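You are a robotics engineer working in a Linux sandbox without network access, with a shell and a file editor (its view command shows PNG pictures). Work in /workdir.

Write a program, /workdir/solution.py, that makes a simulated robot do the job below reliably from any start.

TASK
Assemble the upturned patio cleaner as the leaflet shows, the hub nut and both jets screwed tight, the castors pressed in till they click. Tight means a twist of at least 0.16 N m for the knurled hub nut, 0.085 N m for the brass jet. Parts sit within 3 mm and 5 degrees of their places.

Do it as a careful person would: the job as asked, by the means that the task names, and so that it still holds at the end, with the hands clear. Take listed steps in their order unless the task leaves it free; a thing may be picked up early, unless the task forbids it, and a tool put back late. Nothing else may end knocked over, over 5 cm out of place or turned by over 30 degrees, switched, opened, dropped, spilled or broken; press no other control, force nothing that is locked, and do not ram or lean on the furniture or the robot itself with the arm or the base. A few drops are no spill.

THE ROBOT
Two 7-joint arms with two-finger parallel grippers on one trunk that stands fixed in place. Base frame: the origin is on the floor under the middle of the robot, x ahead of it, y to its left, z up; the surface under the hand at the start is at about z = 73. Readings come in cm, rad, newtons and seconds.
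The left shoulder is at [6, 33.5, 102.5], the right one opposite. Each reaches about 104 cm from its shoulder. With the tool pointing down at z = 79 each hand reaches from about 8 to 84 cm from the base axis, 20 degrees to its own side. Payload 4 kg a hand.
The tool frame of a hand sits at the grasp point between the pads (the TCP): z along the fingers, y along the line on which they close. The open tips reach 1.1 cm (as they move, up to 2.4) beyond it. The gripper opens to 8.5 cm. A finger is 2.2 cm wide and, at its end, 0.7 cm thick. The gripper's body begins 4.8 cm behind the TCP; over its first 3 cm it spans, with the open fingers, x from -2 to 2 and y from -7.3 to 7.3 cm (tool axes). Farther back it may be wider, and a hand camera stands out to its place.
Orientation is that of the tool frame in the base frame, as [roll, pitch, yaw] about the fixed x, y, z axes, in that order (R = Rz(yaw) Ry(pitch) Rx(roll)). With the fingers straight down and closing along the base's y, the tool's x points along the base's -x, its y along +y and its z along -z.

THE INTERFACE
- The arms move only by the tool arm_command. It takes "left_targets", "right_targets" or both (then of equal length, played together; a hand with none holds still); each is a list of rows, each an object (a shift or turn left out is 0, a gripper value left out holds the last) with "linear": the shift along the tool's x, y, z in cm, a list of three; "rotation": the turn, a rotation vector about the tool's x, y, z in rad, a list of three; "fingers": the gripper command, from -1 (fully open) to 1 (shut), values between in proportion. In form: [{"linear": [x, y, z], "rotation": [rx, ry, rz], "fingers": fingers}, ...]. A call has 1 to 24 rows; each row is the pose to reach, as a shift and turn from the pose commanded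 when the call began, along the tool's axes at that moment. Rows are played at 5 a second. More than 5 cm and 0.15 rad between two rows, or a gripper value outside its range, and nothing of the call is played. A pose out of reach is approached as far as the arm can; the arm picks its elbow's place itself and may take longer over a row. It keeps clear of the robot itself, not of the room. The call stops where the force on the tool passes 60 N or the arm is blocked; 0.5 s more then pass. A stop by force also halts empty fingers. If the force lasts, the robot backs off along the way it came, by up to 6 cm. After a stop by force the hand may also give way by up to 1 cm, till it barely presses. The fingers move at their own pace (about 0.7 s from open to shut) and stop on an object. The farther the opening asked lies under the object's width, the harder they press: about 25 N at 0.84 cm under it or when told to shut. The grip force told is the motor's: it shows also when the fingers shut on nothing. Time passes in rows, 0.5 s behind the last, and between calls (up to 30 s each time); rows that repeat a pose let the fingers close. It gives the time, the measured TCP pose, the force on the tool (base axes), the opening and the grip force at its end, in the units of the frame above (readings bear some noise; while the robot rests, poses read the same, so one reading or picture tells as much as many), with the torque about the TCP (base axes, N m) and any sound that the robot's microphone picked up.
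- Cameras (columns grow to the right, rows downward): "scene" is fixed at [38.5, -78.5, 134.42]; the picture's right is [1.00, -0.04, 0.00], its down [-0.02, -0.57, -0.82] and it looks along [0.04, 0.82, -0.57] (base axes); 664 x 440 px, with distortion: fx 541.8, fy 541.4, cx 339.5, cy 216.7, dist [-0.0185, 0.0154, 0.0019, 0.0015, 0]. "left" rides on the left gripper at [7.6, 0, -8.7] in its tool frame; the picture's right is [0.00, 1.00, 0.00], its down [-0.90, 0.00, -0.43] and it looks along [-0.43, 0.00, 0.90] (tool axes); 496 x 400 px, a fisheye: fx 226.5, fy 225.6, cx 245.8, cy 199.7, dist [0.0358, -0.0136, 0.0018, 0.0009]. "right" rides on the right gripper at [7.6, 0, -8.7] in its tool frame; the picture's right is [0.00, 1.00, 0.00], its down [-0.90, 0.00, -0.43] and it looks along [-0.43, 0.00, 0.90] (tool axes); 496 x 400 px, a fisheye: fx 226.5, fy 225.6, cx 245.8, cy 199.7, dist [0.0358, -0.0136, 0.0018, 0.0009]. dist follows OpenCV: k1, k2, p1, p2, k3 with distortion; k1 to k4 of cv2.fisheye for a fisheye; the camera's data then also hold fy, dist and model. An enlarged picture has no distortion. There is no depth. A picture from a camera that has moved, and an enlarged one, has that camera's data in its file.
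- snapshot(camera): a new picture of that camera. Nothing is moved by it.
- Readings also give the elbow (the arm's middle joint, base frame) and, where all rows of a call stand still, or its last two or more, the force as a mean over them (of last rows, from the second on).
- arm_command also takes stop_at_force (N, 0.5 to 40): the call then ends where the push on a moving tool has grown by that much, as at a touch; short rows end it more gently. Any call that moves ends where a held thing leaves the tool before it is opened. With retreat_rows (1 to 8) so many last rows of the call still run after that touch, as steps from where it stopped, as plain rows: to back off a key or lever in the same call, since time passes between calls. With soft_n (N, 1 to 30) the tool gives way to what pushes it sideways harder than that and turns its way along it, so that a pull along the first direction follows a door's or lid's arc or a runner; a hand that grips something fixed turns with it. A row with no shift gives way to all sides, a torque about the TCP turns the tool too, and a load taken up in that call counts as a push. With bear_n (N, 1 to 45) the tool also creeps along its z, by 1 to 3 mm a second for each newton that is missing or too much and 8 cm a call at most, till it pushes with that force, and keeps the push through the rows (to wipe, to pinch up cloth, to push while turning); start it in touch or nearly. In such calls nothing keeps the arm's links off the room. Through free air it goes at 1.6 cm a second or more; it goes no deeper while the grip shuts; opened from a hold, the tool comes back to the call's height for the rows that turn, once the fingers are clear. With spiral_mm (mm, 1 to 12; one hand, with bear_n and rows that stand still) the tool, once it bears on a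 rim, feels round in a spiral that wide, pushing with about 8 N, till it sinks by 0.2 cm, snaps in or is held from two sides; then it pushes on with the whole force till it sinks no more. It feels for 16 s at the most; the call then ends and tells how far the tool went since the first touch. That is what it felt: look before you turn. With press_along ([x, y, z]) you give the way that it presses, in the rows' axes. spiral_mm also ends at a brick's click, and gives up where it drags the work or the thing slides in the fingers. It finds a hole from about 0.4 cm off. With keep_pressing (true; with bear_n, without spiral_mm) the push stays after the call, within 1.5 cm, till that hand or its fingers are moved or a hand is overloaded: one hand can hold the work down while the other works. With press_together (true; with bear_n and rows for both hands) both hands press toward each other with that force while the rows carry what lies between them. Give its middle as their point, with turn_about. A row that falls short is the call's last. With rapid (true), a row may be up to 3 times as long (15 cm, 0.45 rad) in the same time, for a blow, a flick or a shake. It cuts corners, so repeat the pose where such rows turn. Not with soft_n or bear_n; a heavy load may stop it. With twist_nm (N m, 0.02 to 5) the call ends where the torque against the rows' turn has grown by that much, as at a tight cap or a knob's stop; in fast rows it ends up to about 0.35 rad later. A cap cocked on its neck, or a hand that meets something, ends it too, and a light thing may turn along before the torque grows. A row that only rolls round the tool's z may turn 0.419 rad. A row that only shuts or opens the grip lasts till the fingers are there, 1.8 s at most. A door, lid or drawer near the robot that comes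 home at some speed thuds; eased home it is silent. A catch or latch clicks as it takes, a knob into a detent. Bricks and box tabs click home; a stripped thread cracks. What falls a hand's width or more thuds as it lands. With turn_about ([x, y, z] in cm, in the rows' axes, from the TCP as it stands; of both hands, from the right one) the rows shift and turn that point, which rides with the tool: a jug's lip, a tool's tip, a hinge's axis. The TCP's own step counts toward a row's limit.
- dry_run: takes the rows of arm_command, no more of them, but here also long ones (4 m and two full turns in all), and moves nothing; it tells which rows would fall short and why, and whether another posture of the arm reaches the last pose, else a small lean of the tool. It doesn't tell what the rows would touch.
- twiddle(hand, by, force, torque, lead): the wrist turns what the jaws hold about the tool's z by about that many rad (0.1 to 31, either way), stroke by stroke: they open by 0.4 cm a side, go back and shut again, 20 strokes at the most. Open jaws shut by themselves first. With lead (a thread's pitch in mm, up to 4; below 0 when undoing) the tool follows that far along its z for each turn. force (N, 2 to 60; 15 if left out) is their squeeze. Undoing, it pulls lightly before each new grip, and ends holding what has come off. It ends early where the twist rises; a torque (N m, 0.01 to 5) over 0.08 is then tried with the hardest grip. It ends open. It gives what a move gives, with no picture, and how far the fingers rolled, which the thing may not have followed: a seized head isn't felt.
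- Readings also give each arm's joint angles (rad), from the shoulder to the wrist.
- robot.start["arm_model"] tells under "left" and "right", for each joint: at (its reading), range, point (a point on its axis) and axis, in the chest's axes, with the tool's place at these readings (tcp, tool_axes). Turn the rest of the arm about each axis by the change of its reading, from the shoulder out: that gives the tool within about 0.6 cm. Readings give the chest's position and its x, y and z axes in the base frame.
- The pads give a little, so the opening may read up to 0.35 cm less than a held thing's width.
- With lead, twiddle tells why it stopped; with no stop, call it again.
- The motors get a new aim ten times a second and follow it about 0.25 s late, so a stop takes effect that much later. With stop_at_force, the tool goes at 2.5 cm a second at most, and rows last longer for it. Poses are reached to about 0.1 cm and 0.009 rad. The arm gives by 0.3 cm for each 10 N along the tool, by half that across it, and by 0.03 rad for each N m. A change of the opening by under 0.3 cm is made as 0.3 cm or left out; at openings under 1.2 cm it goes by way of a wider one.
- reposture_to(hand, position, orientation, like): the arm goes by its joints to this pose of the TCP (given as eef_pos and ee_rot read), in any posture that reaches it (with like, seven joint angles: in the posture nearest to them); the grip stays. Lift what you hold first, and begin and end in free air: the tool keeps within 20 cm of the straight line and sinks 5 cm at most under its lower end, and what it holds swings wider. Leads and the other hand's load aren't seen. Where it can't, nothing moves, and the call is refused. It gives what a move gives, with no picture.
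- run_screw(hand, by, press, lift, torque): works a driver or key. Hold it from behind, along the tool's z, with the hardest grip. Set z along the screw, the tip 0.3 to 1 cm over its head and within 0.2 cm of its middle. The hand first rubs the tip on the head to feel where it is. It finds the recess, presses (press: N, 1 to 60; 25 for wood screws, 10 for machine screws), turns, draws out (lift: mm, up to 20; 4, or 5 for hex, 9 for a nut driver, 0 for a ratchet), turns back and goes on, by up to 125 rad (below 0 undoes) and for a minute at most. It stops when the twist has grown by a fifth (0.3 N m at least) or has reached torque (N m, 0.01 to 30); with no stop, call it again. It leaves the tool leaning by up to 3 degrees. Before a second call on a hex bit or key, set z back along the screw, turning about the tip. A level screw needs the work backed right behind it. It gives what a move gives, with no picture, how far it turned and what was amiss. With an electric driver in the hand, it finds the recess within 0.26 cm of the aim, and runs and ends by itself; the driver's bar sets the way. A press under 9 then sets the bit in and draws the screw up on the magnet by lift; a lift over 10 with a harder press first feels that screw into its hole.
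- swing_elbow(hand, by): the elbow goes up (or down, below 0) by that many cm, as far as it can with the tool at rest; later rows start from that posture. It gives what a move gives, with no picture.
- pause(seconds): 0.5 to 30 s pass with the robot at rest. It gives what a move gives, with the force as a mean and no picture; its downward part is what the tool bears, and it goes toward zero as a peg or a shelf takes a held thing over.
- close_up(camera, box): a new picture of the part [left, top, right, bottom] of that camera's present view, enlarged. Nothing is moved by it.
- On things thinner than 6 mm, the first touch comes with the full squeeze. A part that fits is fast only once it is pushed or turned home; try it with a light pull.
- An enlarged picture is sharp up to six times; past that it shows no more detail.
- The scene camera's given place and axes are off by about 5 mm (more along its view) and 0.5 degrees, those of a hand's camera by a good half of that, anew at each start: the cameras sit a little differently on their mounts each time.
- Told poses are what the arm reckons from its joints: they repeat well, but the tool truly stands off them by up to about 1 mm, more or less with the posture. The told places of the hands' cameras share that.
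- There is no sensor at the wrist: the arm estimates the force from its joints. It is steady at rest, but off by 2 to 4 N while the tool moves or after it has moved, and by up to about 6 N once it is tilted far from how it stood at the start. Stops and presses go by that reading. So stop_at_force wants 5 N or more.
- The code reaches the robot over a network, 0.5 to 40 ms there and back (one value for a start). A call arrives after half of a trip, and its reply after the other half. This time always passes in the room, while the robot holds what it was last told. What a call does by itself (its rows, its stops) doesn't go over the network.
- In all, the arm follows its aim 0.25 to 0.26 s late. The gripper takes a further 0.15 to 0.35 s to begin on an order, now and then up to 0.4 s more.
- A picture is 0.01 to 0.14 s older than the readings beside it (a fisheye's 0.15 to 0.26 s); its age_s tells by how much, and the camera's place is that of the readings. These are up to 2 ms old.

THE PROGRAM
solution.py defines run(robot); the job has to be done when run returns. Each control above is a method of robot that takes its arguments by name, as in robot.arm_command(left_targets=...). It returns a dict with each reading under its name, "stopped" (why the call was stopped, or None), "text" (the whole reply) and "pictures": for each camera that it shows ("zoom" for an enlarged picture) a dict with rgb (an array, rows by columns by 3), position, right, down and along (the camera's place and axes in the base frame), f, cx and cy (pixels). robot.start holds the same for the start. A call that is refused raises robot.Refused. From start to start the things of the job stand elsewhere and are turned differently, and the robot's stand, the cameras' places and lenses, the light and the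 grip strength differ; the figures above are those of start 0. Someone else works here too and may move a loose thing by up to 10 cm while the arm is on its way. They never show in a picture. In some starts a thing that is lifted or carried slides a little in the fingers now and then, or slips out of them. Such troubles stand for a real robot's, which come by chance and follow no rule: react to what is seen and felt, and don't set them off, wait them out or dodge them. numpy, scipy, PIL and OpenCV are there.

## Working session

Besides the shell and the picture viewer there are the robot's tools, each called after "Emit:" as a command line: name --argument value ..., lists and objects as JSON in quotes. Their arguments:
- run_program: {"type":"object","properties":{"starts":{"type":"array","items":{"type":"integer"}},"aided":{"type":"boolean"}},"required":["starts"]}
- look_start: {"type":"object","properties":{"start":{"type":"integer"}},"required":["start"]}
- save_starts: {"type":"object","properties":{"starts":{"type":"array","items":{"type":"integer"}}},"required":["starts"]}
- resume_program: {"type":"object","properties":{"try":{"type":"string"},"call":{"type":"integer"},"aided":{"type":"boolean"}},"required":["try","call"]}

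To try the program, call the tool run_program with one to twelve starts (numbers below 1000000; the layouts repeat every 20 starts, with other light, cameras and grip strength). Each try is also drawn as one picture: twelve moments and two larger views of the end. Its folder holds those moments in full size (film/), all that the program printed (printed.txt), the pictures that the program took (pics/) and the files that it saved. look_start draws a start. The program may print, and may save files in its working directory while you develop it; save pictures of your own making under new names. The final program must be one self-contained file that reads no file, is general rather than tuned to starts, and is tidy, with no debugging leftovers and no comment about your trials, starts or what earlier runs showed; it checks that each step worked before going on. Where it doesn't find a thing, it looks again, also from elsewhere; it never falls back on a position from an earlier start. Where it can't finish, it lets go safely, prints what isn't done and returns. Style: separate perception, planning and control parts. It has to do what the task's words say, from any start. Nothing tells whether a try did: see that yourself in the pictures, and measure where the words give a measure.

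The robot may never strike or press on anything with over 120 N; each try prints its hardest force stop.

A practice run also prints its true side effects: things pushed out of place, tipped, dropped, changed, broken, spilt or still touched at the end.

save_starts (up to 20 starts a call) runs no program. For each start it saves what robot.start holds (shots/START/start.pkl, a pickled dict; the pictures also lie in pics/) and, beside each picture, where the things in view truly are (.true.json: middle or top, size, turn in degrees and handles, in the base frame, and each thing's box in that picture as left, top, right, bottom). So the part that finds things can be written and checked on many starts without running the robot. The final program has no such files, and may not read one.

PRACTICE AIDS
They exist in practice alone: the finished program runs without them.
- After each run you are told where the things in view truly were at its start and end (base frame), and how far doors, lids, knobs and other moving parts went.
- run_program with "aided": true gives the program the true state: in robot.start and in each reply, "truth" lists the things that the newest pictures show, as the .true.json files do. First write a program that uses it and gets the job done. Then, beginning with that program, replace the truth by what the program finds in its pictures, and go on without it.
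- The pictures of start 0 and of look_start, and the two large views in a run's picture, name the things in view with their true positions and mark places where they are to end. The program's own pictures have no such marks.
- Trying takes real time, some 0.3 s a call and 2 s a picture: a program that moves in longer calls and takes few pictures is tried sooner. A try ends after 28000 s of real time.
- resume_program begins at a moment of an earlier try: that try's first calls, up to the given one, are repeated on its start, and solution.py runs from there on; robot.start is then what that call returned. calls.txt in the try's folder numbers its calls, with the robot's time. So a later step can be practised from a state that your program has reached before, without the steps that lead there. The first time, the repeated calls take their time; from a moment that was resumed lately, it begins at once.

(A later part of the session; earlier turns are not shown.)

```bash
cd /workdir && cat src/h_control.py dev/hooks.py dev/drop.py tools/build.sh
```

```text
# ======================================================================================
# Control
# ======================================================================================

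class Setback(Exception):
    """A step didn't go as planned. If the bench may have changed, it has to be looked over again."""

    def __init__(self, reason, changed=True):
        super().__init__(reason)
        self.changed = changed


class Refusal(Setback):
    """The robot refused a call, and nothing moved."""


class Missing(Setback):
    """A seat is empty."""


class Link:
    """The robot's controls, its newest readings and the clicks heard."""

    def __init__(self, robot):
        self.robot = robot
        self.readings = robot.start
        self.still = False
        self.clicks = 0

    def call(self, control, **arguments):
        try:
            reply = getattr(self.robot, control)(**arguments)
        except self.robot.Refused as refusal:
            raise Refusal(f"{control} was refused: {refusal}", changed=False) from refusal
        if control != "close_up":
            self.readings, self.still = reply, control == "pause"
        self.clicks += any("heard" in line and ("snap" in line or "click" in line)
                           for line in reply["text"].splitlines())
        return reply


@dataclasses.dataclass(eq=False)
class Load:
    kind: Kind
    grasp: Grasp
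    origin: np.ndarray

    @property
    def bulk(self):
        """Points on it in the tool's frame, wherever it may swing to."""
        shares = (0.0,) if self.grasp.hinge is None else span(0, 1, 0.25)
        return np.vstack([apply(inverse(self.grasp.swung(share)), self.kind.shape.cloud[::7]) for share in shares])


class Arm:
    """One arm with its gripper and camera."""

    def __init__(self, link, side):
        start = link.readings
        self.link, self.side, self.sign = link, side, 1 if side == "left" else -1
        chest = frame(start["chest position"], Rotation.from_matrix(np.transpose(start["chest axes"])).as_matrix())
        self.kinematics = Kinematics(start["arm_model"][side], chest)
        self.lens = start["pictures"][side]
        self.camera = inverse(self.pose) @ camera_pose(self.lens)
        self.mount, self.mount_match = np.eye(4), 0.0
        self.load = None
        self.parked = False
        self.mishaps = []

    def reading(self, name):
        return self.link.readings[f"{self.side}_{name}"]

    @property
    def pose(self):
        return frame(self.reading("eef_pos"), Rotation.from_euler("xyz", self.reading("ee_rot")).as_matrix())

    @property
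    def joints(self):
        return np.array(self.reading("joint angles"))

    @property
    def gap(self):
        return self.reading("finger_gap")

    @property
    def held(self):
        """The part in the fingers, where it is believed to be."""
        return Thing(self.load.kind, self.pose @ inverse(self.load.grasp.tool))

    @property
    def bulk(self):
        """Points on the hand and its load, in the tool's frame."""
        return np.vstack([hand_points(round(self.gap, 1)), *([self.load.bulk] if self.load else [])])

    def move(self, control, **arguments):
        """Make a call that moves this arm, and notice if its load is gone."""
        reply = self.link.call(control, **arguments)
        self.parked = False
        if self.load and self.gap < self.load.grasp.width - 0.7:
            name, self.load = self.load.kind.name, None
            raise Setback(f"the {name} left the fingers")
        return reply

    def play(self, rows, **options):
        return self.move("arm_command", **{f"{self.side}_targets": rows}, **options)

    def line(self, target, step=2.5, touch=None):
        """Go straight to a pose; tells whether a touch of that many newtons, or anything else, stopped it."""
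        options = {"stop_at_force": touch} if touch else {}
        for _ in range(8):
            way = inverse(self.pose) @ target
            linear, spin = way[:3, 3], rotation_vector(way)
            count = max(1, math.ceil(max(np.linalg.norm(linear) / step, np.linalg.norm(spin) / 0.12)))
            rows = [{"linear": (linear * share).tolist(), "rotation": (spin * share).tolist()}
                    for share in np.arange(1, min(count, 23) + 1) / count]
            if self.play(rows + rows[-1:], **options)["stopped"]:
                return True
            if count <= 23:
                break
        return False

    def reach(self, target, step=2.5, touch=12.0):
        """Go straight to a pose through what should be free air."""
        for _ in range(2):
            if self.line(target, step, touch):
                raise Setback(f"the {self.side} hand was stopped: {self.link.readings['stopped']}")
            if distance(self.pose, target) < 0.25:
                break
        if distance(self.pose, target) > 0.6:
            raise Setback(f"the {self.side} hand fell short", changed=False)

    def touch_down(self, target, step, touch):
        """Feel the way to a pose; tells whether it was nearly reached. A stop has to repeat to be believed."""
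        for _ in range(2):
            if not self.line(target, step, touch):
                return True
            if distance(self.pose, target) < 0.35:
                self.line(raised(self.pose, 0.1))
                return True
        return False

    def rise(self, height):
        if height > 0.05:
            self.line(raised(self.pose, height), 2.0)

    def cross(self, rises, postures, target):
        """Follow a planned route: up, through the postures, and down to the pose."""
        self.rise(rises[0])
        poses = [*self.kinematics.forward(postures)[0][:-1], raised(target, rises[1])]
        for pose, joints in zip(poses, postures):
            self.reposture(pose, joints)
        if rises[1] > 0:
            self.reach(target)

    def reposture(self, pose, joints, splits=2):
        """Go to a pose by the joints, in shorter steps if the robot finds no way."""
        try:
            reply = self.move("reposture_to", hand=self.side, position=pose[:3, 3].tolist(), like=joints.tolist(),
                              orientation=Rotation.from_matrix(pose[:3, :3]).as_euler("xyz").tolist())
        except Refusal:
            if not splits:
                raise
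            half_way = (self.joints + joints) / 2
            self.reposture(self.kinematics.forward(half_way[None])[0][0], half_way, splits - 1)
            self.reposture(pose, joints, splits - 1)
            return
        if reply["stopped"]:
            raise Setback(f"the {self.side} arm was stopped: {reply['stopped']}")

    def set_gap(self, gap):
        if gap > self.gap + 0.3:
            self.load = None
        if abs(gap - self.gap) > 0.2:
            self.play([{"fingers": float(np.clip(1 - 2 * gap / OPEN, -1, 1))}] * 2)

    def bear(self, force, rows, spiral=None):
        """Push straight down with this force, first feeling round for a hole if a spiral's width is given."""
        options = {"spiral_mm": spiral} if spiral else {}
        return self.play([{"linear": [0.0, 0.0, 0.0]}] * rows, bear_n=force,
                         press_along=(-self.pose[2, :3]).tolist(), **options)

    def twiddle(self, angle, twist):
        """Screw what is between the fingers by up to this angle; tells whether the twist was reached."""
        self.load = None
        reply = self.move("twiddle", hand=self.side, by=angle, torque=twist, lead=math.copysign(THREAD_LEAD_MM, angle))
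        return "rose to the torque" in (reply["stopped"] or "")

    def look(self, point, radius):
        """An enlarged picture of what lies within a radius of a point."""
        if not self.link.still:
            self.link.call("pause", seconds=0.5)
        local = apply(inverse(self.pose @ self.camera @ self.mount), point)
        middle = (self.lens["cx"], self.lens["cy"]) + self.lens["f"] * unit(local[:2]) * math.acos(unit(local)[2])
        size = np.array(self.lens["rgb"].shape[1::-1])
        half = np.clip(self.lens["f"] * math.atan2(radius, np.linalg.norm(local)), 30.0, size.min() / 2 - 1)
        middle = np.clip(middle, half, size - half)
        box = [int(value) for value in (*(middle - half), *(middle + half))]
        picture = self.link.call("close_up", camera=self.side, box=box)["pictures"]["zoom"]
        return View(picture, self.mount, [apply(self.pose, corners) for corners in hand_corners(self.gap)])

    def calibrate(self):
        """Find how the camera sits on the hand from pictures of the open fingers."""
        views = [self.look(apply(self.pose, (0, side * 4.6, 0.3)), 2.6) for side in (-1, 1)]
        for view in views:
            view.pose = view.pose @ inverse(self.mount)
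            view.clear[3:-3, 3:-3] = 1
        mount, score = find_mount(views, self.pose)
        if score > self.mount_match:
            self.mount, self.mount_match = mount, score


# ---- development hooks ----
import time as _time, pickle as _pickle, builtins as _b, os as _os
np.set_printoptions(suppress=True, precision=2, linewidth=200)
_J = {}
_log = open('log.txt', 'w')
def _say(*a):
    j = _J.get('job'); _b.print(f"[{_J.get('n',0)} {j.link.readings['clock'] if j else 0:.0f}s c{_time.process_time()-_J.setdefault('t0',_time.process_time()):.0f}]", *a, file=_log, flush=True)
def print(*a):
    _say('***', *a)
    if 'Fitted' not in a[0] and _J.get('said') != a: _b.print(f"[{_J.get('n',0)}]", *a)
    _J['said'] = a
def _wrap(owner, name, after):
    f = getattr(owner, name) if owner is not None else globals()[name]
    def g(*a, **k):
        r = f(*a, **k); after(r, *a, **k); return r
    if owner is None: globals()[name] = g
    else: setattr(owner, name, g)
def _draw(tag, view, shape, pose, screens=()):
    im = np.ascontiguousarray(view.rgb[:, :, ::-1]).copy()
    p, _ = visible_edges(shape, pose, view, 0.1, screens)
    for u in view.project(apply(pose, p)) if len(p) else (): cv2.circle(im, (int(round(u[0])), int(round(u[1]))), 1, (0, 255, 255), -1)
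    cv2.putText(im, f"{_J.get('n',0)} {tag}", (3, 14), 0, .5, (255, 0, 255), 1)
    cv2.imwrite(f"v{_J.get('n',0):04d}_{tag.split()[0]}.jpg", im, [1, 80])
def _init(r, job, robot): _J['job'] = job
_wrap(Job, '__init__', _init)
_T = {}
def _truth(r):
    j = _J.get('job')
    for t in r.get('truth') or ():
        p = t.get('centre'); n = t['name']
        if p is None or not any(w in n for w in ('deck', 'bearing', 'collar', 'spray', 'hub nut', 'castor', 'brass jet')): continue
        if j and any(a.load and np.linalg.norm(a.held.middle - p) < 2.5 for a in j.arms): continue
        L = _T.setdefault(n, []); p = np.array(p)
        if not any(np.linalg.norm(p - q) < 0.35 for q in L):
            L.append(p)
            if _J.get('n', 0) > 66: _say('   TRUE', n, p, t.get('yaw'), 'tilt', t.get('tilt'))
def _call(r, link, control, **k):
    _J['n'] = _J.get('n', 0) + 1
    _truth(r)
    extra = [l for l in r['text'].split('\n') if not l.startswith(('left_', 'right_', 'clock', 'chest')) and 'joints allow' not in l and l.strip()]
    side = k.get('hand') or ('left' if 'left_targets' in k else 'right')
    if control == 'twiddle' or 'bear_n' in k or (control != 'close_up' and (r.get('stopped') or any('heard' in l for l in extra))):
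        _say('  ', control, {a: b for a, b in k.items() if a in ('bear_n', 'spiral_mm', 'stop_at_force', 'by')}, r[side + '_eef_pos'], 'F', r[side + '_wrist_force'], 'gap', r[side + '_finger_gap'], ' | '.join(extra)[:330])
_wrap(Link, 'call', _call)
def _update(r, b, wide, close, wanted):
    _say('survey', r, 'votes', round(b.key_votes, 2), *[f"\n      {t.kind.name} {t.middle[0]:.1f},{t.middle[1]:.1f},{t.middle[2]:.1f} {math.degrees(heading(t.pose[:3,0])):.0f} lean {math.degrees(lean(t.pose)):.0f} s{t.score:.2f}" for t in b.things if t.score != 1])
    _pickle.dump(dict(things=[(t.kind.name, t.pose, t.score) for t in b.things], clutter=b.clutter.astype(np.float16), mounts={a.side: a.mount for a in _J['job'].arms}), open(f"bench{_J['n']}.pkl", 'wb'))
_wrap(Bench, 'update', _update)
_wrap(Arm, 'calibrate', lambda r, a: _say('mount', a.side, difference(a.mount, np.eye(4))[:3], round(a.mount_match, 2)))
def _tilt(T): return f"tilt {math.degrees(math.acos(min(1, -T[2,2]))):.0f}{'u' if T[2,0]>0 else 'd'} camyaw {math.degrees(heading(T[:3,0])):.0f}"
def _choose(r, job, seats):
    m = r[0]; _say('CHOOSE', m.part.kind.name, m.part.middle, m.arm.side, f'cost {m.cost:.2f} w{m.grasp.width:.2f} grasp {m.grasp.cost:.2f} spare {m.grasp.spare}', 'pick', _tilt(m.part.pose @ m.grasp.tool), 'place', _tilt(m.goal.pose @ m.grasp.swung()), m.goal.pose[:3, 3], 'seat' if m.goal.seat else 'STOPOVER')
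_wrap(Job, 'choose', _choose)
_last = {}
def _look(r, arm, *a, **k): _last['view'] = r
_wrap(Arm, 'look', _look)
_lap = Job.look_at_part
def _look_at_part(job, arm, part, afresh):
    before = part.pose.copy()
    try: _lap(job, arm, part, afresh)
    finally:
        _say(' part', part.kind.name, f's{part.score:.2f} lean {math.degrees(lean(part.pose)):.0f}', part.middle, difference(part.pose @ shift(*part.kind.middle), before @ shift(*part.kind.middle))); _draw('part ' + part.kind.name, _last['view'], part.kind.shape, part.pose)
Job.look_at_part = _look_at_part
def _held(r, kind, expected, tool, view):
    d = difference(inverse(tool) @ r.pose @ shift(*kind.middle), inverse(tool) @ expected @ shift(*kind.middle))
    _say(' held', f's{r.score:.2f}', d, 'gap', [a.gap for a in _J['job'].arms if a.load]); _draw(f'held {r.score:.2f}', view, kind.shape, r.pose)
_wrap(None, 'find_held', _held)
def _near(r, shape, expected, pivot, view, screens, reach):
    _say(' seat', f's{r[1]:.2f}', difference(r[0] @ shift(*pivot), expected @ shift(*pivot)), f'deckz {r[0][2,3]:.2f}', _J.get('deck', '')); _draw(f'seat {r[1]:.2f}', view, shape, r[0], screens)
_wrap(None, 'find_near', _near)
_fd = Bench.follow_deck
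def _follow(b, view, screens):
    before = b.deck.pose.copy(); r = _fd(b, view, screens)
    _J['deck'] = f'| deck s{b.deck.score:.2f} {difference(b.deck.pose, before)[[0,1,2,5]]} play {math.degrees(b.bar_play):.1f}'
    if b.deck.score < 0.5: _draw(f'deck {b.deck.score:.2f}', view, Shape(BOWL, *b.assembly().solids), b.deck.pose, screens); _say(_J['deck'])
    return r
Bench.follow_deck = _follow
def _seated(r, seat, home, yaw, view, screens):
    st = inverse(home) @ r.pose
    _say(' stance', seat.kind.name, st[:3, 3], f'lean {lean(st):.3f} yaw {math.degrees(heading(st[:3,0])):.0f} s{r.score:.2f}'); _draw('stance', view, seat.kind.shape, r.pose, screens)
_wrap(None, 'find_seated', _seated)
_lg = Job.let_go
def _let_go(job, arm):
    if arm.load:
        for seat, p in job.bench.fitted.items():
            if seat not in job.done: _say(' release', p[:3, 3], 'F', arm.reading('wrist_force'))
    _lg(job, arm)
Job.let_go = _let_go
_SEATS = [s for st in STEPS for s in st]
_KINDS = {k.name: k for k in (DECK, RACK, BEARING, COLLAR, BAR, NUT, JET, CASTOR)}
def _dump(job):
    b = job.bench; ix = _SEATS.index
    if b.deck is None: return
    _pickle.dump(dict(things=[(t.kind.name, t.pose, float(t.score)) for t in [b.deck, *b.rack, *b.loose]], clutter=b.clutter[::2, ::2].astype(np.float16),
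        mounts={a.side: a.mount for a in job.arms}, parked={a.side: a.parked for a in job.arms}, fitted={ix(s): p for s, p in b.fitted.items()}, done=[ix(s) for s in job.done],
        votes=b.key_votes, play=b.bar_play, start=_J.get('start')), open(f"state{_J['n']}.pkl", 'wb'))
def _restore(job, d):
    b = job.bench; b.clutter = d['clutter'].astype(np.float32).repeat(2, 0).repeat(2, 1); b.key_votes = d['votes']; b.bar_play = d['play']
    for name, pose, score in d['things']:
        t = Thing(_KINDS[name], pose, score)
        if t.kind is DECK: b.deck = t
        elif t.kind is RACK: b.rack = [t]
        else: b.loose.append(t)
    b.fitted = {_SEATS[i]: p for i, p in d['fitted'].items()}; job.done = {_SEATS[i] for i in d['done']}; job.stale = False; job.seen = set(b.fitted); job.clicks_before = {s: 0 for s in b.fitted}; job.surveys = 1
    for a in job.arms: a.mount, a.mount_match, a.parked = d['mounts'][a.side], 1.0, d['parked'][a.side]
_adv = Job.advance
def _advance(job, step):
    _dump(job); return _adv(job, step)
Job.advance = _advance
def _keep_start(r, job, robot):
    s = dict(robot.start); s.pop('truth', None)
    s['pictures'] = {k: {**p, 'rgb': np.zeros((*p['rgb'].shape[:2], 0), np.uint8)} for k, p in s['pictures'].items()}
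    _J['start'] = s
_wrap(Job, '__init__', _keep_start)
_lc = Link.call
def _link_call(link, control, **k):
    try: return _lc(link, control, **k)
    except Setback:
        if control == 'reposture_to': _say('  REFUSED', np.array(k['position']), np.array(k['orientation']), 'like', np.array(k.get('like', 0)), 'from', link.readings[k['hand'] + '_joint angles'], link.readings[k['hand'] + '_eef_pos'])
        raise
Link.call = _link_call

_ins = Job.insert
_dropped = []
def _insert(job, arm, seats):
    kind = arm.load.kind
    n = sum(s.kind is kind for s in job.done)
    rng = _J.setdefault('rng', np.random.default_rng(int(abs(job.bench.deck.pose[0, 3]) * 1000)))
    if (kind, n) in _dropped or (kind is CASTOR and n > 1): return _ins(job, arm, seats)
    _dropped.append((kind, n))
    b = job.bench; o = arm.load.origin[:3, 3]; d = b.deck.pose[:3, 3]
    mode = rng.choice(['way', 'way', 'deck', 'rack'])
    if mode == 'rack' and b.rack: p = apply(b.rack[0].pose, (rng.uniform(-9, 9), rng.uniform(-2, 2), 0))
    elif mode == 'deck': p = d + level(rng.uniform(0, 7)) * rng.uniform(2, 12)
    else: p = o + (d - o) * rng.uniform(0, .7)
    T = arm.pose.copy(); T[:2, 3] = p[:2]
    try: job.travel(arm, T @ turn(y=rng.uniform(-.2, .2), z=rng.uniform(-.3, .3)))
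    except Setback: pass
    _say('DROP', kind.name, mode, arm.held.middle)
    arm.set_gap(arm.gap + 2); job.link.call('pause', seconds=3.0)
    raise Setback('dropped on purpose')
Job.insert = _insert
cd /workdir; cat src/*.py > solution.py; [ "$1" = final ] || cat dev/hooks.py >> solution.py; [ -n "$2" ] && cat $2 >> solution.py; python3 -c "import ast;ast.parse(open('solution.py').read())"; wc -l solution.py
```

```bash
cd /workdir && cat src/e_perception.py
```

```text
# ======================================================================================
# Perception: finding the things
# ======================================================================================

SURE = 0.48


def find_mount(views, tool):
    """How a hand's camera sits off its told place, from pictures of its own fingers."""
    told = views[0].pose
    fingers = Shape(Strokes(apply(inverse(told) @ tool, FINGER_LINES)))
    offsets = grid(span(-0.8, 0.8, 0.07), span(-0.8, 0.8, 0.07), span(-1.2, 1.2, 0.15)) @ told[:3, :3].T
    guess = shift(*offsets[scan(fingers, told, views, offsets, 0.05, spacing=0.25).argmax()]) @ told
    seen = refine(fingers, guess, views, held_to((0.3, 0.3, 0.5), (0.003, 0.003, 0.003), told),
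                  (0.05, 0.03, 0.02, 0.015), anchor=told)
    return inverse(seen) @ told, match(fingers, seen, views)


@dataclasses.dataclass(eq=False)
class Thing:
    kind: Kind
    pose: np.ndarray
    score: float = 1.0
    evidence: float = 0.0

    @property
    def middle(self):
        return apply(self.pose, self.kind.middle)

    @property
    def bottom(self):
        return apply(self.pose, self.kind.shape.cloud)[:, 2].min()

    @property
    def screen(self):
        return self.kind.shape, self.pose

    def away(self, point):
        """The level distance of its middle from a point."""
        return math.hypot(*(self.middle - point)[:2])


def surest(things):
    return max(things, key=lambda thing: thing.score)


def likeliest(first, *rivals):
    """The first, unless a rival has clearly more evidence."""
    return max((first, *rivals), key=lambda thing: thing.evidence - 0.08 * abs(thing.evidence) * (thing is not first))


def likeness(pose, other):
    """The cosine of the angle that a part is tipped through between two poses."""
    return float(np.dot(pose[2, :3], other[2, :3]))


def best_views(views, point, count, skip=0):
    """The views that show a point, the largest and steepest first."""
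    showing = [view for view in views if view.shows(point + 1.5 * np.c_[ring(1, 4), np.zeros(4)]).all()]
    return sorted(showing, key=lambda view: (10 + math.hypot(*(view.eye - point)[:2])) / view.focal)[skip:][:count]


def settle(kind, pose, views, screens=(), reaches=(0.15, 0.1, 0.06, 0.04, 0.025), tumbled=False):
    """The thing that the pictures show at or near this pose; unless tumbled, it keeps its height and lean."""
    stiffness = (held_to((1.5, 1.5, 1.5), (0.3, 0.3, 0.3)) if tumbled else
                 held_to((0.4, 0.4, 0.02 + kind.wobble), (kind.wobble, kind.wobble, 0.3)))
    spacing = min(0.3, 0.05 * kind.radius)
    pose = refine(kind.shape, pose, views, stiffness, reaches, screens, spacing, pivot=kind.middle)
    tinted = min(1.0, tint_shares(kind, pose, views, np.zeros((1, 3)), screens)[0] / 0.5)
    score, evidence = appraise(kind.shape, pose, views, screens, spacing)
    return Thing(kind, pose, score * tinted, min(evidence, evidence * tinted))


def sightings(kind, poses, views, tiles, reach, count=1, skip=0):
    """Rough guesses at things of a kind that rest in one of these poses within reach of the tiles' centres."""
    steps = span(-reach, reach, 0.2 if kind.radius < 5 else 0.3)
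    offsets = grid(steps, steps, [0.0])
    around = grid(*[span(-reach - 1.5, reach + 1.5, 0.25)] * 2, [1.2])
    guesses = []
    for centre in tiles:
        near = best_views(views, centre, count, skip)
        if sum(sample(view.tints[kind.tint], view.project(centre + around)).sum() for view in near) < 4:
            continue
        for rest in poses:
            pose = shift(*centre) @ rest
            likely = offsets[tint_shares(kind, pose, near, offsets) > (0.35 if kind.radius < 5 else 0.6)]
            if len(likely):
                scores = scan(kind.shape, pose, near, likely, 0.16, spacing=min(0.6, 0.1 * kind.radius))
                guesses.append(Thing(kind, shift(*likely[scores.argmax()]) @ pose, scores.max(), scores.max()))
    kept = []
    for guess in sorted(guesses, key=lambda thing: -thing.score):
        rivals = [other for other in kept if other.away(guess.middle) < 0.7 * kind.radius]
        alike = sum(likeness(other.pose, guess.pose) > 0.9 for other in rivals)
        if guess.score > 0.2 and len(kept) < 70 and alike < 5 and all(
                guess.score > 0.7 * other.score for other in rivals):
            kept.append(guess)
    return kept


def search(kind, poses, views, tiles, reach, screens=(), count=1):
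    """The things that the sightings settle into, the surest first."""
    return distinct([settle(kind, guess.pose, best_views(views, guess.middle, count), screens)
                     for guess in sightings(kind, poses, views, tiles, reach, count)])


def distinct(things):
    """The surest first, and none that overlaps one with more evidence."""
    kept = []
    for thing in sorted(things, key=lambda thing: -thing.evidence):
        if all(thing.away(other.middle) > min(2.0, thing.kind.radius) for other in kept):
            kept.append(thing)
    return sorted(kept, key=lambda thing: -thing.score)


def attitudes(kind):
    """Turns that take a part near every attitude."""
    return [yaw @ turn(x=tilt) @ turn(z=roll) for tilt in span(0, math.pi, 0.4)
            for yaw in yaws(max(1, round(16 * math.sin(tilt)))) for roll in kind.rolls]


def find_tumbled(guess, view, screens):
    """The part that looks roughly like the guess, but may lean or lie on top of something."""
    kind = guess.kind
    pivot = apply(guess.pose, kind.spots.mean(0)) if kind is CASTOR else guess.middle
    ray = unit(view.eye - pivot)
    if kind is BAR:
        along = unit(np.cross(ray, np.cross(guess.pose[:3, 0], ray)))
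        sideways = np.cross(ray, along)
        turns = [turn(*pitch * sideways) @ frame(axes=guess.pose) @ turn(x=roll)
                 for pitch in span(-0.64, 0.64, 0.08) for roll in np.arange(8) * math.pi / 4]
        offsets = grid(span(-4, 4, 0.3), [-0.2, 0.0, 0.2], span(-1, 7, 0.6)) @ [along, sideways, ray]
    else:
        turns = attitudes(kind)
        offsets = grid(span(-0.8, 0.8, 0.2), span(-0.8, 0.8, 0.2), [0.0, 2.0, 4.5]) @ [*view.pose.T[:2, :3], ray]
    guesses = []
    for attitude in turns:
        pose = shift(*pivot) @ attitude @ shift(*-apply(inverse(guess.pose), pivot))
        scores = scan(kind.shape, pose, [view], offsets, 0.14, spacing=min(0.5, 0.12 * kind.radius))
        guesses.append(Thing(kind, shift(*offsets[scores.argmax()]) @ pose, scores.max()))
    guesses.sort(key=lambda thing: -thing.score)
    return likeliest(*(settle(kind, thing.pose, [view], screens, tumbled=True) for thing in guesses[:16]))


def find_deck(views, tiles):
    """The deck, but for the quarter turns that its four sockets leave open."""
    for bowl in search(ROUND_OF_DECK, ROUND_OF_DECK.rests, views, tiles, 4.0, count=4)[:1]:
        for deck in search(DECK, DECK.rests, views, [bowl.pose[:3, 3]], 0.0, count=4)[:1]:
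            if deck.score > 0.3:
                return deck
    return None


def find_held(kind, expected, tool, view):
    """The part between the fingers, which may have slid or swung on the pads from its expected pose."""
    offsets = grid(span(-1.2, 1.2, 0.1), [0.0], span(-1.2, 1.2, 0.1)) @ tool[:3, :3].T
    stiffness = held_to((0.4, 0.12, 0.4), (0.04, 0.15, 0.1), tool)
    pads = shift(*apply(tool, (0, 0, 1.6)))

    def fitted(guess):
        pose = refine(kind.shape, guess, [view], stiffness, (0.1, 0.06, 0.04, 0.025, 0.015, 0.015), spacing=0.08,
                      pivot=kind.grips[0].place[:3, 3])
        return Thing(kind, pose, *appraise(kind.shape, pose, [view], (), 0.08))

    def guessed(pitch, roll):
        pose = pads @ turn(*pitch * tool[:3, 1]) @ inverse(pads) @ expected @ turn(z=roll)
        scores = scan(kind.shape, pose, [view], offsets, 0.06, spacing=0.2)
        return Thing(kind, shift(*offsets[scores.argmax()]) @ pose, scores.max())

    best = fitted(expected)
    if best.score > 0.8:
        return best
    rolls = (-0.52, -0.26, 0.0, 0.26) if len(kind.rolls) > 1 else (0.0,)
    return likeliest(best, *(fitted(surest([guessed(pitch, roll) for roll in rolls]).pose)
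                             for pitch in span(-0.6, 0.6, 0.15)))


def find_near(shape, expected, pivot, view, screens, reach):
    """The pose and match of a level shape that lies within reach of its expected pose."""
    offsets = grid(span(-reach, reach, 0.08), span(-reach, reach, 0.08), [0.0])
    scores = scan(shape, expected, [view], offsets, 0.06, screens, 0.15)
    pose = refine(shape, shift(*offsets[scores.argmax()]) @ expected, [view],
                  held_to((0.3, 0.3, 0.1), (0.006, 0.006, 0.02)), (0.08, 0.05, 0.03, 0.02, 0.015), screens, 0.1,
                  pivot=pivot)
    return pose, appraise(shape, pose, [view], screens, 0.1)[0]


def find_seated(seat, home, yaw, view, screens):
    """The part that stands on a seat or over it, most likely turned by this yaw."""
    kind = seat.kind
    offsets = np.outer(span(-0.2, seat.entry + 0.3, 0.05), UP)

    def guessed(pose):
        scores = scan(kind.shape, pose, [view], offsets, 0.06, screens)
        return Thing(kind, shift(*offsets[scores.argmax()]) @ pose, scores.max())

    def fitted(guess):
        pose = refine(kind.shape, guess.pose, [view], held_to((0.15, 0.15, 0.4), (0.05, 0.05, 0.3)),
                      (0.1, 0.06, 0.04, 0.025, 0.015), screens, 0.08)
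        tinted = tint_shares(kind, pose, [view], np.zeros((1, 3)), screens)[0] if kind is not CASTOR else 1.0
        return Thing(kind, pose, match(kind.shape, pose, [view], screens, 0.08) * min(1.0, tinted / 0.3))

    best = fitted(guessed(home @ turn(z=yaw)))
    if kind is JET or kind is CASTOR and best.score < 0.55:
        guesses = [guessed(home @ other) for other in (yaws(4, math.pi / 3) if kind is JET else yaws(24))]
        best = surest([best, *map(fitted, sorted(guesses, key=lambda thing: -thing.score)[:3])])
    return best


MAP_CORNER = np.array([0.0, -70.0])
MAP_CELL = 0.2
MAP_SIZE = (500, 700)
LEAFLET_SLOPE = 1.45
LEAFLET_TOP = 28.0


def map_cells(points):
    cells = np.clip((points[..., :2] - MAP_CORNER) / MAP_CELL, 0, np.subtract(MAP_SIZE, 1)).astype(int)
    return cells[..., 0], cells[..., 1]


def disc(radius):
    return cv2.getStructuringElement(cv2.MORPH_ELLIPSE, (2 * round(radius) + 1,) * 2)


def find_clutter(views, things):
    """Upper bounds for the heights of all else on the table: what no picture shows to be free air."""
    step = 2
    cell = step * MAP_CELL
    cells = MAP_CORNER + grid(*(np.arange(size // step) + 0.5 for size in MAP_SIZE)) * cell
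    known = [apply(thing.pose, Shape(solid).edges(100 * UP, 1.0)[0])
             for thing in things for solid in thing.kind.shape.solids]

    def carved(standing, height, masks):
        kept = np.flatnonzero(standing)
        for view, busy in zip(views, masks):
            points = np.c_[cells[kept], np.full(len(kept), TABLE + height)]
            kept = kept[~view.shows(points) | (sample(busy, view.project(points)) > 0)]
        left = np.zeros(len(cells), np.uint8)
        left[kept] = 1
        return left.reshape(-1, MAP_SIZE[1] // step)

    covered = [1 - view.tints["table"] for view in views]
    for view, busy in zip(views, covered):
        for points in known:
            view.paint(busy, points, 0, 0.9)
    standing = cv2.morphologyEx(carved(np.ones(len(cells)), 0.2, covered), cv2.MORPH_CLOSE, disc(0.8 / cell))
    standing = cv2.morphologyEx(standing, cv2.MORPH_OPEN, disc(0.8 / cell))
    free, heights = standing == 0, 1.3 * standing
    tall = [cv2.morphologyEx(busy & ~view.tints["brass"] & ~view.tints["wood"], cv2.MORPH_OPEN, disc(3))
            for view, busy in zip(views, covered)]
    for low, high in itertools.pairwise((1.3, 2.5, 4.0, 6.0, 8.0, 10.0, 12.0)):
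        standing = carved(standing, low, tall)
        heights[cv2.morphologyEx(standing, cv2.MORPH_CLOSE, disc(1.5 / cell)) > 0] = high
    girth = cv2.dilate(cv2.distanceTransform(1 - free.astype(np.uint8), cv2.DIST_L2, 5), disc(3.0 / cell)) * cell
    heights = np.minimum(heights, 1.3 + 0.3 * girth ** 2)
    seen = free.any(0)
    heights[:int(np.median(free.argmax(0)[seen])) + 2] = 1.5
    far_edge = np.where(seen, len(free) - free[::-1].argmax(0), len(free))
    behind = (np.arange(len(free))[:, None] - far_edge + 1) * cell
    heights = np.where(behind > 0, np.minimum(LEAFLET_SLOPE * behind, LEAFLET_TOP), heights)
    return heights.repeat(step, 0).repeat(step, 1).astype(np.float32)


def tiles_over(low, high, reach):
    return grid(*(np.arange(start + reach, end + reach, 2 * reach) for start, end in zip(low, high)), [TABLE])


class Bench:
    """What is known of the things on the table. fitted holds each fitted part's pose in its seat's frame."""

    AREA = ((18.0, -45.0), (76.0, 51.0))

    def __init__(self):
        self.deck = None
        self.rack = []
        self.loose = []
        self.mirages = []
        self.fitted = {}
        self.key_votes = 0.0
        self.bar_play = 0.0
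        self.clutter = np.zeros(MAP_SIZE, np.float32)

    def place(self, seat):
        """A seat's pose in the deck's frame."""
        return turn(z=self.bar_play * seat.swings) @ seat.place

    def home(self, seat):
        return self.deck.pose @ self.place(seat)

    def part_on(self, seat):
        return Thing(seat.kind, self.home(seat) @ self.fitted[seat])

    @property
    def things(self):
        return [self.deck, *self.rack, *map(self.part_on, self.fitted), *self.loose] if self.deck else []

    def ground(self, point):
        """The height of what a loose part would rest on there."""
        return TABLE + DECK_FLOOR * (self.deck.away(point) < DECK_WALL)

    def solids_on(self, seats):
        """The solids of the parts on these seats, in the deck's frame."""
        return [solid for seat in seats for solid in seat.kind.shape.placed(self.place(seat) @ self.fitted[seat])]

    def assembly(self, *without):
        """The hub, the sockets and the parts fitted so far, as one shape in the deck's frame."""
        return Shape(*HUB, *SOCKETS, *self.solids_on(seat for seat in self.fitted if seat not in without))

    def place_deck(self, views, tiles):
        """Find the deck among these tiles; tells whether it was there."""
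        deck = find_deck(views, tiles)
        if deck is None:
            return False
        if self.deck:
            deck.pose = min((deck.pose @ yaw for yaw in yaws(4)), key=lambda pose: angle_between(pose, self.deck.pose))
        self.deck = deck
        for view in best_views(views, deck.pose[:3, 3], 3):
            self.vote_on_key(find_near(self.assembly(), deck.pose, (0, 0, 3), view, [], 0.5)[0], view)
        return True

    def follow_deck(self, view, screens):
        """Follow the small slides and turns of deck and bar in a wide picture; tells whether they are still there."""
        swinging = [seat for seat in self.fitted if seat.swings]
        shape = Shape(BOWL, *self.assembly(*swinging).solids)
        flat = shift(*self.deck.pose[:2, 3], TABLE) @ turn(z=heading(self.deck.pose[:3, 0]))
        offsets = grid(span(-1.2, 1.2, 0.15), span(-1.2, 1.2, 0.15), [0.0])
        guesses = []
        for yaw in span(-0.06, 0.06, 0.03):
            scores = scan(shape, flat @ turn(z=yaw), [view], offsets, 0.1, screens, 0.4) - 0.15 * abs(yaw)
            guesses.append(Thing(DECK, shift(*offsets[scores.argmax()]) @ flat @ turn(z=yaw), scores.max()))
        pose = refine(shape, surest(guesses).pose, [view], held_to((0.4, 0.4, 0.04), (0.001, 0.001, 0.03)),
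                      (0.12, 0.07, 0.04), screens, 0.3)
        self.deck.score = match(shape, pose, [view], screens, 0.3)
        if self.deck.score < 0.35:
            return False
        self.deck.pose = pose
        if swinging:
            bar, screens = Shape(*self.solids_on(swinging)), [*screens, (shape, pose)]
            self.bar_play += max(span(-0.1, 0.1, 0.008) - self.bar_play, key=lambda yaw: scan(
                bar, pose @ turn(z=yaw), [view], np.zeros((1, 3)), 0.07, screens, 0.3)[0])
        return True

    def vote_on_key(self, pose, view, screens=()):
        """Weigh this picture's word on which way the spindle's key points, until the bar is on it."""
        if any(seat.swings for seat in self.fitted):
            return
        hub = Shape(*HUB, *self.solids_on(self.fitted))
        self.key_votes += match(hub, pose, [view], screens) - match(hub, pose @ turn(z=QUARTER), [view], screens)
        if self.key_votes < 0:
            self.deck.pose, self.key_votes = self.deck.pose @ turn(z=QUARTER), -self.key_votes

    def update(self, wide, close, wanted):
        """Find everything anew in a survey's wide and close pictures; wanted counts the loose parts by kind."""
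        if not self.place_deck(wide, tiles_over(*self.AREA, 4.0)):
            return False
        if not self.rack:
            racks = search(RACK, RACK.rests, wide, tiles_over(*self.AREA, 6.0), 6.0)
            self.rack = [rack for rack in racks[:1] if rack.score > 0.5]
        self.loose = []
        for kind, count in wanted.items():
            self.loose += self.find_loose(kind, count, wide if kind is BAR else close)
        self.clutter = find_clutter(wide, self.things)
        return True

    def find_loose(self, kind, count, views):
        """Up to so many loose parts of a kind, looked for in ever less likely places and poses."""
        reach = 6.0 if kind is BAR else 3.0
        screens = [thing.screen for thing in self.things if thing not in self.loose]
        table = [tile for tile in tiles_over(*self.AREA, reach) if self.deck.away(tile) > 11 - reach]
        inside = list(self.deck.pose[:3, 3] + tiles_over((-12, -12), (12, 12), reach) + (DECK_FLOOR - TABLE) * UP)
        usual = [*kind.rests, *kind.perches]
        found, hints = [], []

        def enough(parts):
            found[:] = distinct([*found, *(self.doubted(part) for part in parts if not self.is_sunk(part))])
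            return sum(part.score > SURE for part in found) >= count

        for tiles, poses, skip in ((table, usual, 0), (inside, usual, 0), (table + inside, kind.falls, 0),
                                   *((table + inside, [*usual, *kind.falls], skip) for skip in (1, 2))):
            guesses = sightings(kind, poses, views, tiles, reach, skip=skip)
            parts = [settle(kind, guess.pose, best_views(views, guess.middle, 1, skip), screens) for guess in guesses]
            if enough(part for part in parts if part.score > 0.37 and not self.is_aloft(part)):
                return found[:count]
            hints += guesses
        known = [thing for thing in (*found, *self.things) if thing.score > SURE and thing.kind.radius < 5]
        for hint in [hint for hint in distinct(hints) if all(hint.away(thing.middle) > 1.2 for thing in known)][:6]:
            parts = [self.surfaced(find_tumbled(hint, view, screens), view)
                     for view in best_views(views, hint.middle, 2)]
            if enough(part for part in parts if part.score > SURE):
                break
        return [part for part in found[:count] if part.score > 0.15]

    def doubted(self, part):
        """The part, believed in less for each time that it proved not to be there."""
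        for mirage in self.mirages:
            if (mirage.kind is part.kind and np.linalg.norm(mirage.middle - part.middle) < 1.0
                    and likeness(mirage.pose, part.pose) > 0.97):
                part.score, part.evidence = part.score / 2, part.evidence / 2
        return part

    def is_aloft(self, part):
        return part.bottom > self.ground(part.middle) + 0.25 + 3 * part.kind.wobble

    def is_sunk(self, part):
        """Whether a loose part would be in the table, in another thing, or in a seat."""
        if part.bottom < self.ground(part.middle) - 0.25 - 3 * part.kind.wobble:
            return True
        cloud = apply(part.pose, part.kind.shape.cloud[::5])
        for other in self.things:
            perched = other.kind is RACK and part.kind is CASTOR and lean(part.pose) < 0.3
            if other.kind is not part.kind and not perched and other.kind.shape.holds(
                    apply(inverse(other.pose), cloud)).mean() > 0.12:
                return True
        return lean(part.pose) < 0.3 and any(part.away(apply(self.home(seat), part.kind.middle)) < 1.5
                                             for step in STEPS for seat in step if seat.kind is part.kind)

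    def surfaced(self, part, view):
        """The part, brought nearer to the camera if it seems sunk: one picture tells its distance only roughly."""
        for _ in range(8):
            if self.is_sunk(part):
                part.pose = shift(*0.2 * unit(view.eye - part.middle)) @ part.pose
        return part
```

```bash
cd /workdir && cat src/d_vision.py tools/pl.py tools/vw.py tools/res.py
```

```text
# ======================================================================================
# Perception: matching shapes to pictures
# ======================================================================================

def camera_pose(picture):
    axes = np.c_[picture["right"], picture["down"], picture["along"]]
    return frame(picture["position"], Rotation.from_matrix(axes).as_matrix())


class View:
    """An enlarged picture from a hand's camera, with the fields that shapes are matched to."""

    def __init__(self, picture, mount=None, covers=()):
        self.rgb = np.asarray(picture["rgb"], np.uint8)
        self.pose = camera_pose(picture) @ (np.eye(4) if mount is None else mount)
        self.focal = picture["f"]
        self.centre = np.array([picture["cx"], picture["cy"]])
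        self.clear = np.zeros(self.rgb.shape[:2], np.uint8)
        self.clear[3:-3, 3:-3] = 1
        for corners in covers:
            self.paint(self.clear, corners, 0, 0.04)

    @property
    def eye(self):
        return self.pose[:3, 3]

    def project(self, points):
        local = apply(inverse(self.pose), points)
        return self.focal * local[..., :2] / np.maximum(local[..., 2:], 0.5) + self.centre

    def scale(self, pose, points):
        """Pixels for each centimetre at the middle of some points in a pose's frame."""
        return self.focal / max(np.dot(apply(pose, points.mean(0)) - self.eye, self.pose[:3, 2]), 1.0)

    def shows(self, points):
        return sample(self.clear, self.project(points)) > 0

    def paint(self, mask, points, value, border):
        """Fill the outline of some points, and a border in cm round it, in a mask of the picture."""
        outline = cv2.convexHull(np.clip(self.project(points), -1e4, 1e4).round().astype(np.int32))
        cv2.fillConvexPoly(mask, outline, value)
        cv2.polylines(mask, [outline], True, value, max(1, round(2 * border * self.scale(np.eye(4), points))))

    def tints(self):
        """Masks of the colours that tell the things apart."""
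        smooth = cv2.GaussianBlur(self.rgb.astype(np.float32), (0, 0), 1.0)
        red, green, blue = np.moveaxis(np.log(smooth + 12), 2, 0)
        warm, cool = red - green, blue - green
        table = (warm + cool < -0.14) & (warm > -0.35) & (warm < 0.06) & (cool > -0.45) & (cool < -0.04)
        if table.any():
            table &= green < np.percentile(green[table], 90) + 0.12
        brass = (cool < -0.42) & (warm > -0.1) & (warm < 0.65)
        masks = {"table": table,
                 "red": (warm > 0.25) & (cool > -0.2 - 0.1 * warm),
                 "blue": (cool > 0.18) & (warm < 0),
                 "brass": brass,
                 "gleam": brass | (smooth[..., :2].min(2) > 238),
                 "wood": (warm > 0.12) & (cool < -0.28),
                 "bare": ~table & (abs(warm) < 0.25) & (abs(cool) < 0.25)}
        return {name: mask.astype(np.uint8) for name, mask in masks.items()}

    def field(self, blur):
        """The picture's edges, smeared over about this many pixels."""
        return smeared_edges(self, 0.8 * 1.3 ** max(0, round(math.log(blur / 0.8, 1.3))))


def sample(image, pixels):
    """The image's values between its pixels; zero outside it."""
    grid = np.asarray(pixels, np.float32).reshape(-1, 2)
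    padded = np.concatenate([grid, np.zeros((-len(grid) % 1024, 2), np.float32)]).reshape(-1, 1024, 2)
    values = cv2.remap(image, padded, None, cv2.INTER_LINEAR)
    return values.reshape(-1, *image.shape[2:])[:len(grid)].reshape(*pixels.shape[:-1], *image.shape[2:])


@functools.lru_cache(32)
def smeared_edges(view, blur):
    return cv2.GaussianBlur(thin_edges(view), (0, 0), blur) * (2.5 * blur)


@functools.lru_cache(16)
def thin_edges(view):
    """Edges one pixel wide and of like weight, as vectors at twice the angle of their normals."""
    image = np.log(cv2.GaussianBlur(view.rgb.astype(np.float32), (0, 0), 0.9) + 25)
    across, downward = cv2.Scharr(image, -1, 1, 0) / 32, cv2.Scharr(image, -1, 0, 1) / 32
    doubled = np.dstack([(across ** 2 - downward ** 2).mean(2), (2 * across * downward).mean(2)])
    energy = np.hypot(doubled[..., 0], doubled[..., 1])
    angle = 0.5 * np.arctan2(doubled[..., 1], doubled[..., 0])
    step = np.dstack([np.cos(angle), np.sin(angle)])
    grid = np.dstack(np.indices(energy.shape, np.float32)[::-1])
    ahead, behind = (cv2.remap(energy, grid + sign * step, None, cv2.INTER_LINEAR) for sign in (1, -1))
    crest = (energy >= ahead) & (energy > behind)
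    floor = max(8 * np.median(energy), 0.012 ** 2)
    return (doubled * (crest / (energy + floor))[..., None]).astype(np.float32)


def in_sight(points, pose, view, screens):
    """Which points, given in the pose's frame, lie in the picture and behind none of the screens."""
    kept = view.shows(apply(pose, points))
    for shape, place in screens:
        if kept.any():
            back = inverse(place)
            kept[kept] = ~shape.hides(apply(back @ pose, points[kept]), apply(back, view.eye))
    return kept


def visible_edges(shape, pose, view, spacing, screens=()):
    """The shape's edge points and directions, in its own frame, that the view can show."""
    points, tangents = shape.edges(apply(inverse(pose), view.eye), spacing)
    kept = in_sight(points, pose, view, [(shape, pose), *screens])
    return points[kept], tangents[kept]


def image_edges(view, pose, points, tangents):
    """Pixels, normals and doubled normals of edge points, and how much of their length shows."""
    pixels = view.project(apply(pose, points))
    along = (view.project(apply(pose, points + 0.01 * tangents)) - pixels) * 100
    weight = np.minimum(np.linalg.norm(along, axis=1) / view.scale(pose, points), 1.0)
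    normal = unit(along)[:, ::-1] * (1, -1)
    return pixels, normal, np.c_[normal[:, 0] ** 2 - normal[:, 1] ** 2, 2 * normal.prod(1)], weight


def edge_offsets(view, pose, points, tangents, reach):
    """For each edge point: how far the picture's edges draw it, in pixels, and how strongly."""
    pixels, normal, doubled, weight = image_edges(view, pose, points, tangents)
    reach = max(reach * view.scale(pose, points), 1.0)
    offsets = np.linspace(-2.5, 2.5, 17) * reach
    found = sample(view.field(reach / 4), pixels[:, None] + offsets[:, None] * normal[:, None])
    pull = np.maximum((found * doubled[:, None]).sum(2), 0) ** 2 * np.exp(-0.5 * (offsets / reach) ** 2)
    total = pull.sum(1)
    return normal, pull @ offsets / (total + 1e-6), weight * total / (total + 0.5)


def edge_equations(view, pose, points, tangents, reach):
    """Weighted rows that tie a small step of the pose to the offsets seen, in cm."""
    normal, offsets, weight = edge_offsets(view, pose, points, tangents, reach)
    world = apply(pose, points)
    local = apply(inverse(view.pose), world)
    slope = np.c_[normal, -(normal * local[:, :2]).sum(1) / local[:, 2]] @ view.pose[:3, :3].T
    root = np.sqrt(weight)
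    return (np.c_[slope, np.cross(world - pose[:3, 3], slope)] * root[:, None],
            offsets * local[:, 2] / view.focal * root)


def edge_marks(shape, pose, views, offsets, blur, screens, spacing):
    """How well the pictures show each visible edge point at each shift of the pose, with weights and directions."""
    parts = [(np.zeros((0, len(offsets))), np.zeros(0), np.zeros((0, 2)))]
    for view in views:
        points, tangents = visible_edges(shape, pose, view, spacing, screens)
        if len(points):
            _, _, doubled, weight = image_edges(view, pose, points, tangents)
            field = view.field(max(1.0, blur * view.scale(pose, points)))
            seen = sample(field, view.project(apply(pose, points) + offsets[:, None]))
            parts.append((np.clip((seen * doubled).sum(2), -0.2, 0.8).T / 0.8, weight, doubled))
    return map(np.concatenate, zip(*parts))


def scan(shape, pose, views, offsets, blur, screens=(), spacing=0.12):
    """For each shift of the pose: the share of the visible edges that the pictures show in their places."""
    marks, weights, _ = edge_marks(shape, pose, views, offsets, blur, screens, spacing)
    return weights @ marks / (weights.sum() + 0.6 / spacing)


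def match(shape, pose, views, screens=(), spacing=0.12):
    return scan(shape, pose, views, np.zeros((1, 3)), 0.025, screens, spacing)[0]


def appraise(shape, pose, views, screens, spacing):
    """A match that must hold in all directions of the edges, as a mere stripe's doesn't, and the evidence.

    The evidence is the length by which the edges shown outweigh those missing; it decides between rival poses.
    """
    marks, weights, doubled = edge_marks(shape, pose, views, np.zeros((1, 3)), 0.025, screens, spacing)
    ways = np.vstack([weights, weights * (1 + ring(1, 8) @ doubled.T) ** 2])
    overall, *by_direction = ways @ marks[:, 0] / (ways.sum(1) + 0.6 / spacing)
    return min(overall, 1.6 * min(by_direction)), spacing * weights @ (marks[:, 0] - 0.35) / max(len(views), 1)


def tint_shares(kind, pose, views, offsets, screens=()):
    """For each shift of the pose: the share of the kind's visible spots that show its colour."""
    found, total = np.zeros(len(offsets)), 0
    for view in views:
        points = apply(pose, kind.spots[in_sight(kind.spots, pose, view, [(kind.shape, pose), *screens])])
        if len(points):
            found += sample(view.tints[kind.tint], view.project(points + offsets[:, None])).sum(1)
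            total += len(points)
    return found / max(total, 1)


def refine(shape, pose, views, stiffness, reaches, screens=(), spacing=0.12, anchor=None, pivot=(0, 0, 0)):
    """Draw the pose to the pictures' edges. Stiffness (6 x 6, about the pivot) holds it to the anchor."""
    anchor = (pose if anchor is None else anchor) @ shift(*pivot)
    for reach in reaches:
        seen = [(view, *visible_edges(shape, pose, view, spacing, screens)) for view in views]
        seen = [(view, points - pivot, tangents) for view, points, tangents in seen if len(points)]
        pose = pose @ shift(*pivot)
        for _ in range(6 if seen else 0):
            rows, offsets = (np.concatenate(part) for part in
                             zip(*(edge_equations(view, pose, *edges, reach) for view, *edges in seen)))
            trust = 1 / (4 * reach) ** 2
            step = np.linalg.solve(trust * rows.T @ rows + stiffness,
                                   trust * rows.T @ offsets - stiffness @ difference(pose, anchor))
            pose = nudged(pose, 1.3 * step)
        pose = pose @ inverse(shift(*pivot))
    return pose


def held_to(position, angles, axes=None):
    """The stiffness for these doubts of position and angle along the given axes."""
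    stiffness = np.diag(1 / np.r_[position, angles] ** 2)
    if axes is None:
        return stiffness
    both = np.kron(np.eye(2), axes[:3, :3])
    return both @ stiffness @ both.T


import sys,glob,pickle,types,time,math,numpy as np
sys.path.insert(0,'/workdir/tools')
np.set_printoptions(suppress=True,precision=2,linewidth=200)
M=types.ModuleType('sol'); sys.modules['sol']=M
for f in sorted(glob.glob('/workdir/src/*.py')): exec(compile(open(f).read(),f,'exec'),M.__dict__)
globals().update({k:v for k,v in M.__dict__.items() if not k.startswith('__')})
KINDS={k.name:k for k in M.__dict__.values() if isinstance(k,Kind) and k is not ROUND_OF_DECK}
def job(run,n=None):
    s=int(run.split('start')[1])%20
    fs=sorted(glob.glob(f'/workdir/runs/{run}/bench*.pkl'),key=lambda f:int(f.split('bench')[1][:-4]))
    f=fs[0] if n is None else min(fs,key=lambda f:abs(int(f.split('bench')[1][:-4])-n))
    d=pickle.load(open(f,'rb'))
    J=Job(types.SimpleNamespace(start=pickle.load(open(f'/workdir/shots/{s}/start.pkl','rb'))))
    b=J.bench; b.clutter=d['clutter'].astype(np.float32)
    for name,pose,score in d['things']:
        t=Thing(KINDS[name],pose,score)
        if name=='deck': b.deck=t
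        elif name=='castor rack': b.rack=[t]
        elif score==1:
            seat=min((s for st in STEPS for s in st if s.kind is t.kind),key=lambda s:distance(b.home(s),pose))
            b.fitted[seat]=inverse(b.home(seat))@pose; J.done.add(seat)
        else: b.loose.append(t)
    for a in J.arms: a.mount=d['mounts'][a.side]
    return J
def tl(T): return f"tilt {math.degrees(math.acos(np.clip(-T[2,2],-1,1))):.0f}{'u' if T[2,0]>0 else 'd'} yaw {math.degrees(heading(T[:3,0])):.0f}"
import sys; sys.path.insert(0,'/workdir/tools')
from pl import *
import json,cv2
from dv import sheet
def pic(run,n):
    calls=[int(l.split()[0]) for l in open(f'/workdir/runs/{run}/calls.txt') if 'close_up' in l]
    fs=sorted(glob.glob(f'/workdir/runs/{run}/pics/*_zoom.json'),key=lambda f:int(f.split('/')[-1].split('_')[0]))
    f=fs[calls.index(n)-len(calls)]; j=json.load(open(f)); j['rgb']=cv2.imread(f[:-5]+'.png')[:,:,::-1]; return j
def draw(view,items,label='',sp=.08):
    im=np.ascontiguousarray(view.rgb[:,:,::-1]).copy()
    for k,(sh,pose) in enumerate(items):
        p,_=visible_edges(sh,pose,view,sp)
        for u in view.project(apply(pose,p)) if len(p) else (): cv2.circle(im,(int(round(u[0])),int(round(u[1]))),1,((0,255,255),(255,255,0),(255,0,255))[k%3],-1)
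    cv2.putText(im,label,(3,14),0,.5,(255,0,255),1); return im
# res.py RUN N [body.py] : build a solution that resumes from stateN.pkl (or the bench pkl before N)
import sys,glob,pickle,base64,zlib,os,numpy as np
run,n=sys.argv[1],int(sys.argv[2]); D=f'/workdir/runs/{run}/'
num=lambda f,t:int(f.split(t)[-1][:-4])
fs=[f for f in glob.glob(D+'state*.pkl') if num(f,'state')<=n]
if fs: d=pickle.load(open(max(fs,key=lambda f:num(f,'state')),'rb'))
else:
    sys.path.insert(0,'/workdir/tools'); import pl
    k=max(num(f,'bench') for f in glob.glob(D+'bench*.pkl') if num(f,'bench')<=n); J=pl.job(run,k); b=J.bench
    S=[s for st in pl.STEPS for s in st]; s=dict(J.link.readings); s.pop('truth',None)
    s['pictures']={k:{**p,'rgb':np.zeros((*p['rgb'].shape[:2],0),np.uint8)} for k,p in s['pictures'].items()}
    d=dict(things=[(t.kind.name,t.pose,float(t.score)) for t in [b.deck,*b.rack,*b.loose]],clutter=b.clutter[::2,::2].astype(np.float16),mounts={a.side:a.mount for a in J.arms},parked={a.side:False for a in J.arms},fitted={S.index(s):p for s,p in b.fitted.items()},done=[S.index(s) for s in J.done],votes=1,play=0,start=s)
body=open(sys.argv[3]).read() if len(sys.argv)>3 else 'def body(job):\n    try: job.work()\n    finally: job.finish()\n'
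open('/tmp/extra.py','w').write(f'''
import base64 as _64, zlib as _z
_D = _pickle.loads(_z.decompress(_64.b64decode({base64.b64encode(zlib.compress(pickle.dumps(d)))!r})))
{body}
def run(robot):
    import types
    now = robot.start
    job = Job(types.SimpleNamespace(start=_D['start']))
    job.link.robot = robot; job.link.readings = now if 'left_eef_pos' in now else robot.pause(seconds=0.5)
    _J['n'] = {n}
    _restore(job, _D)
    body(job)
''')
os.system('sh /workdir/tools/build.sh dev /tmp/extra.py')
```

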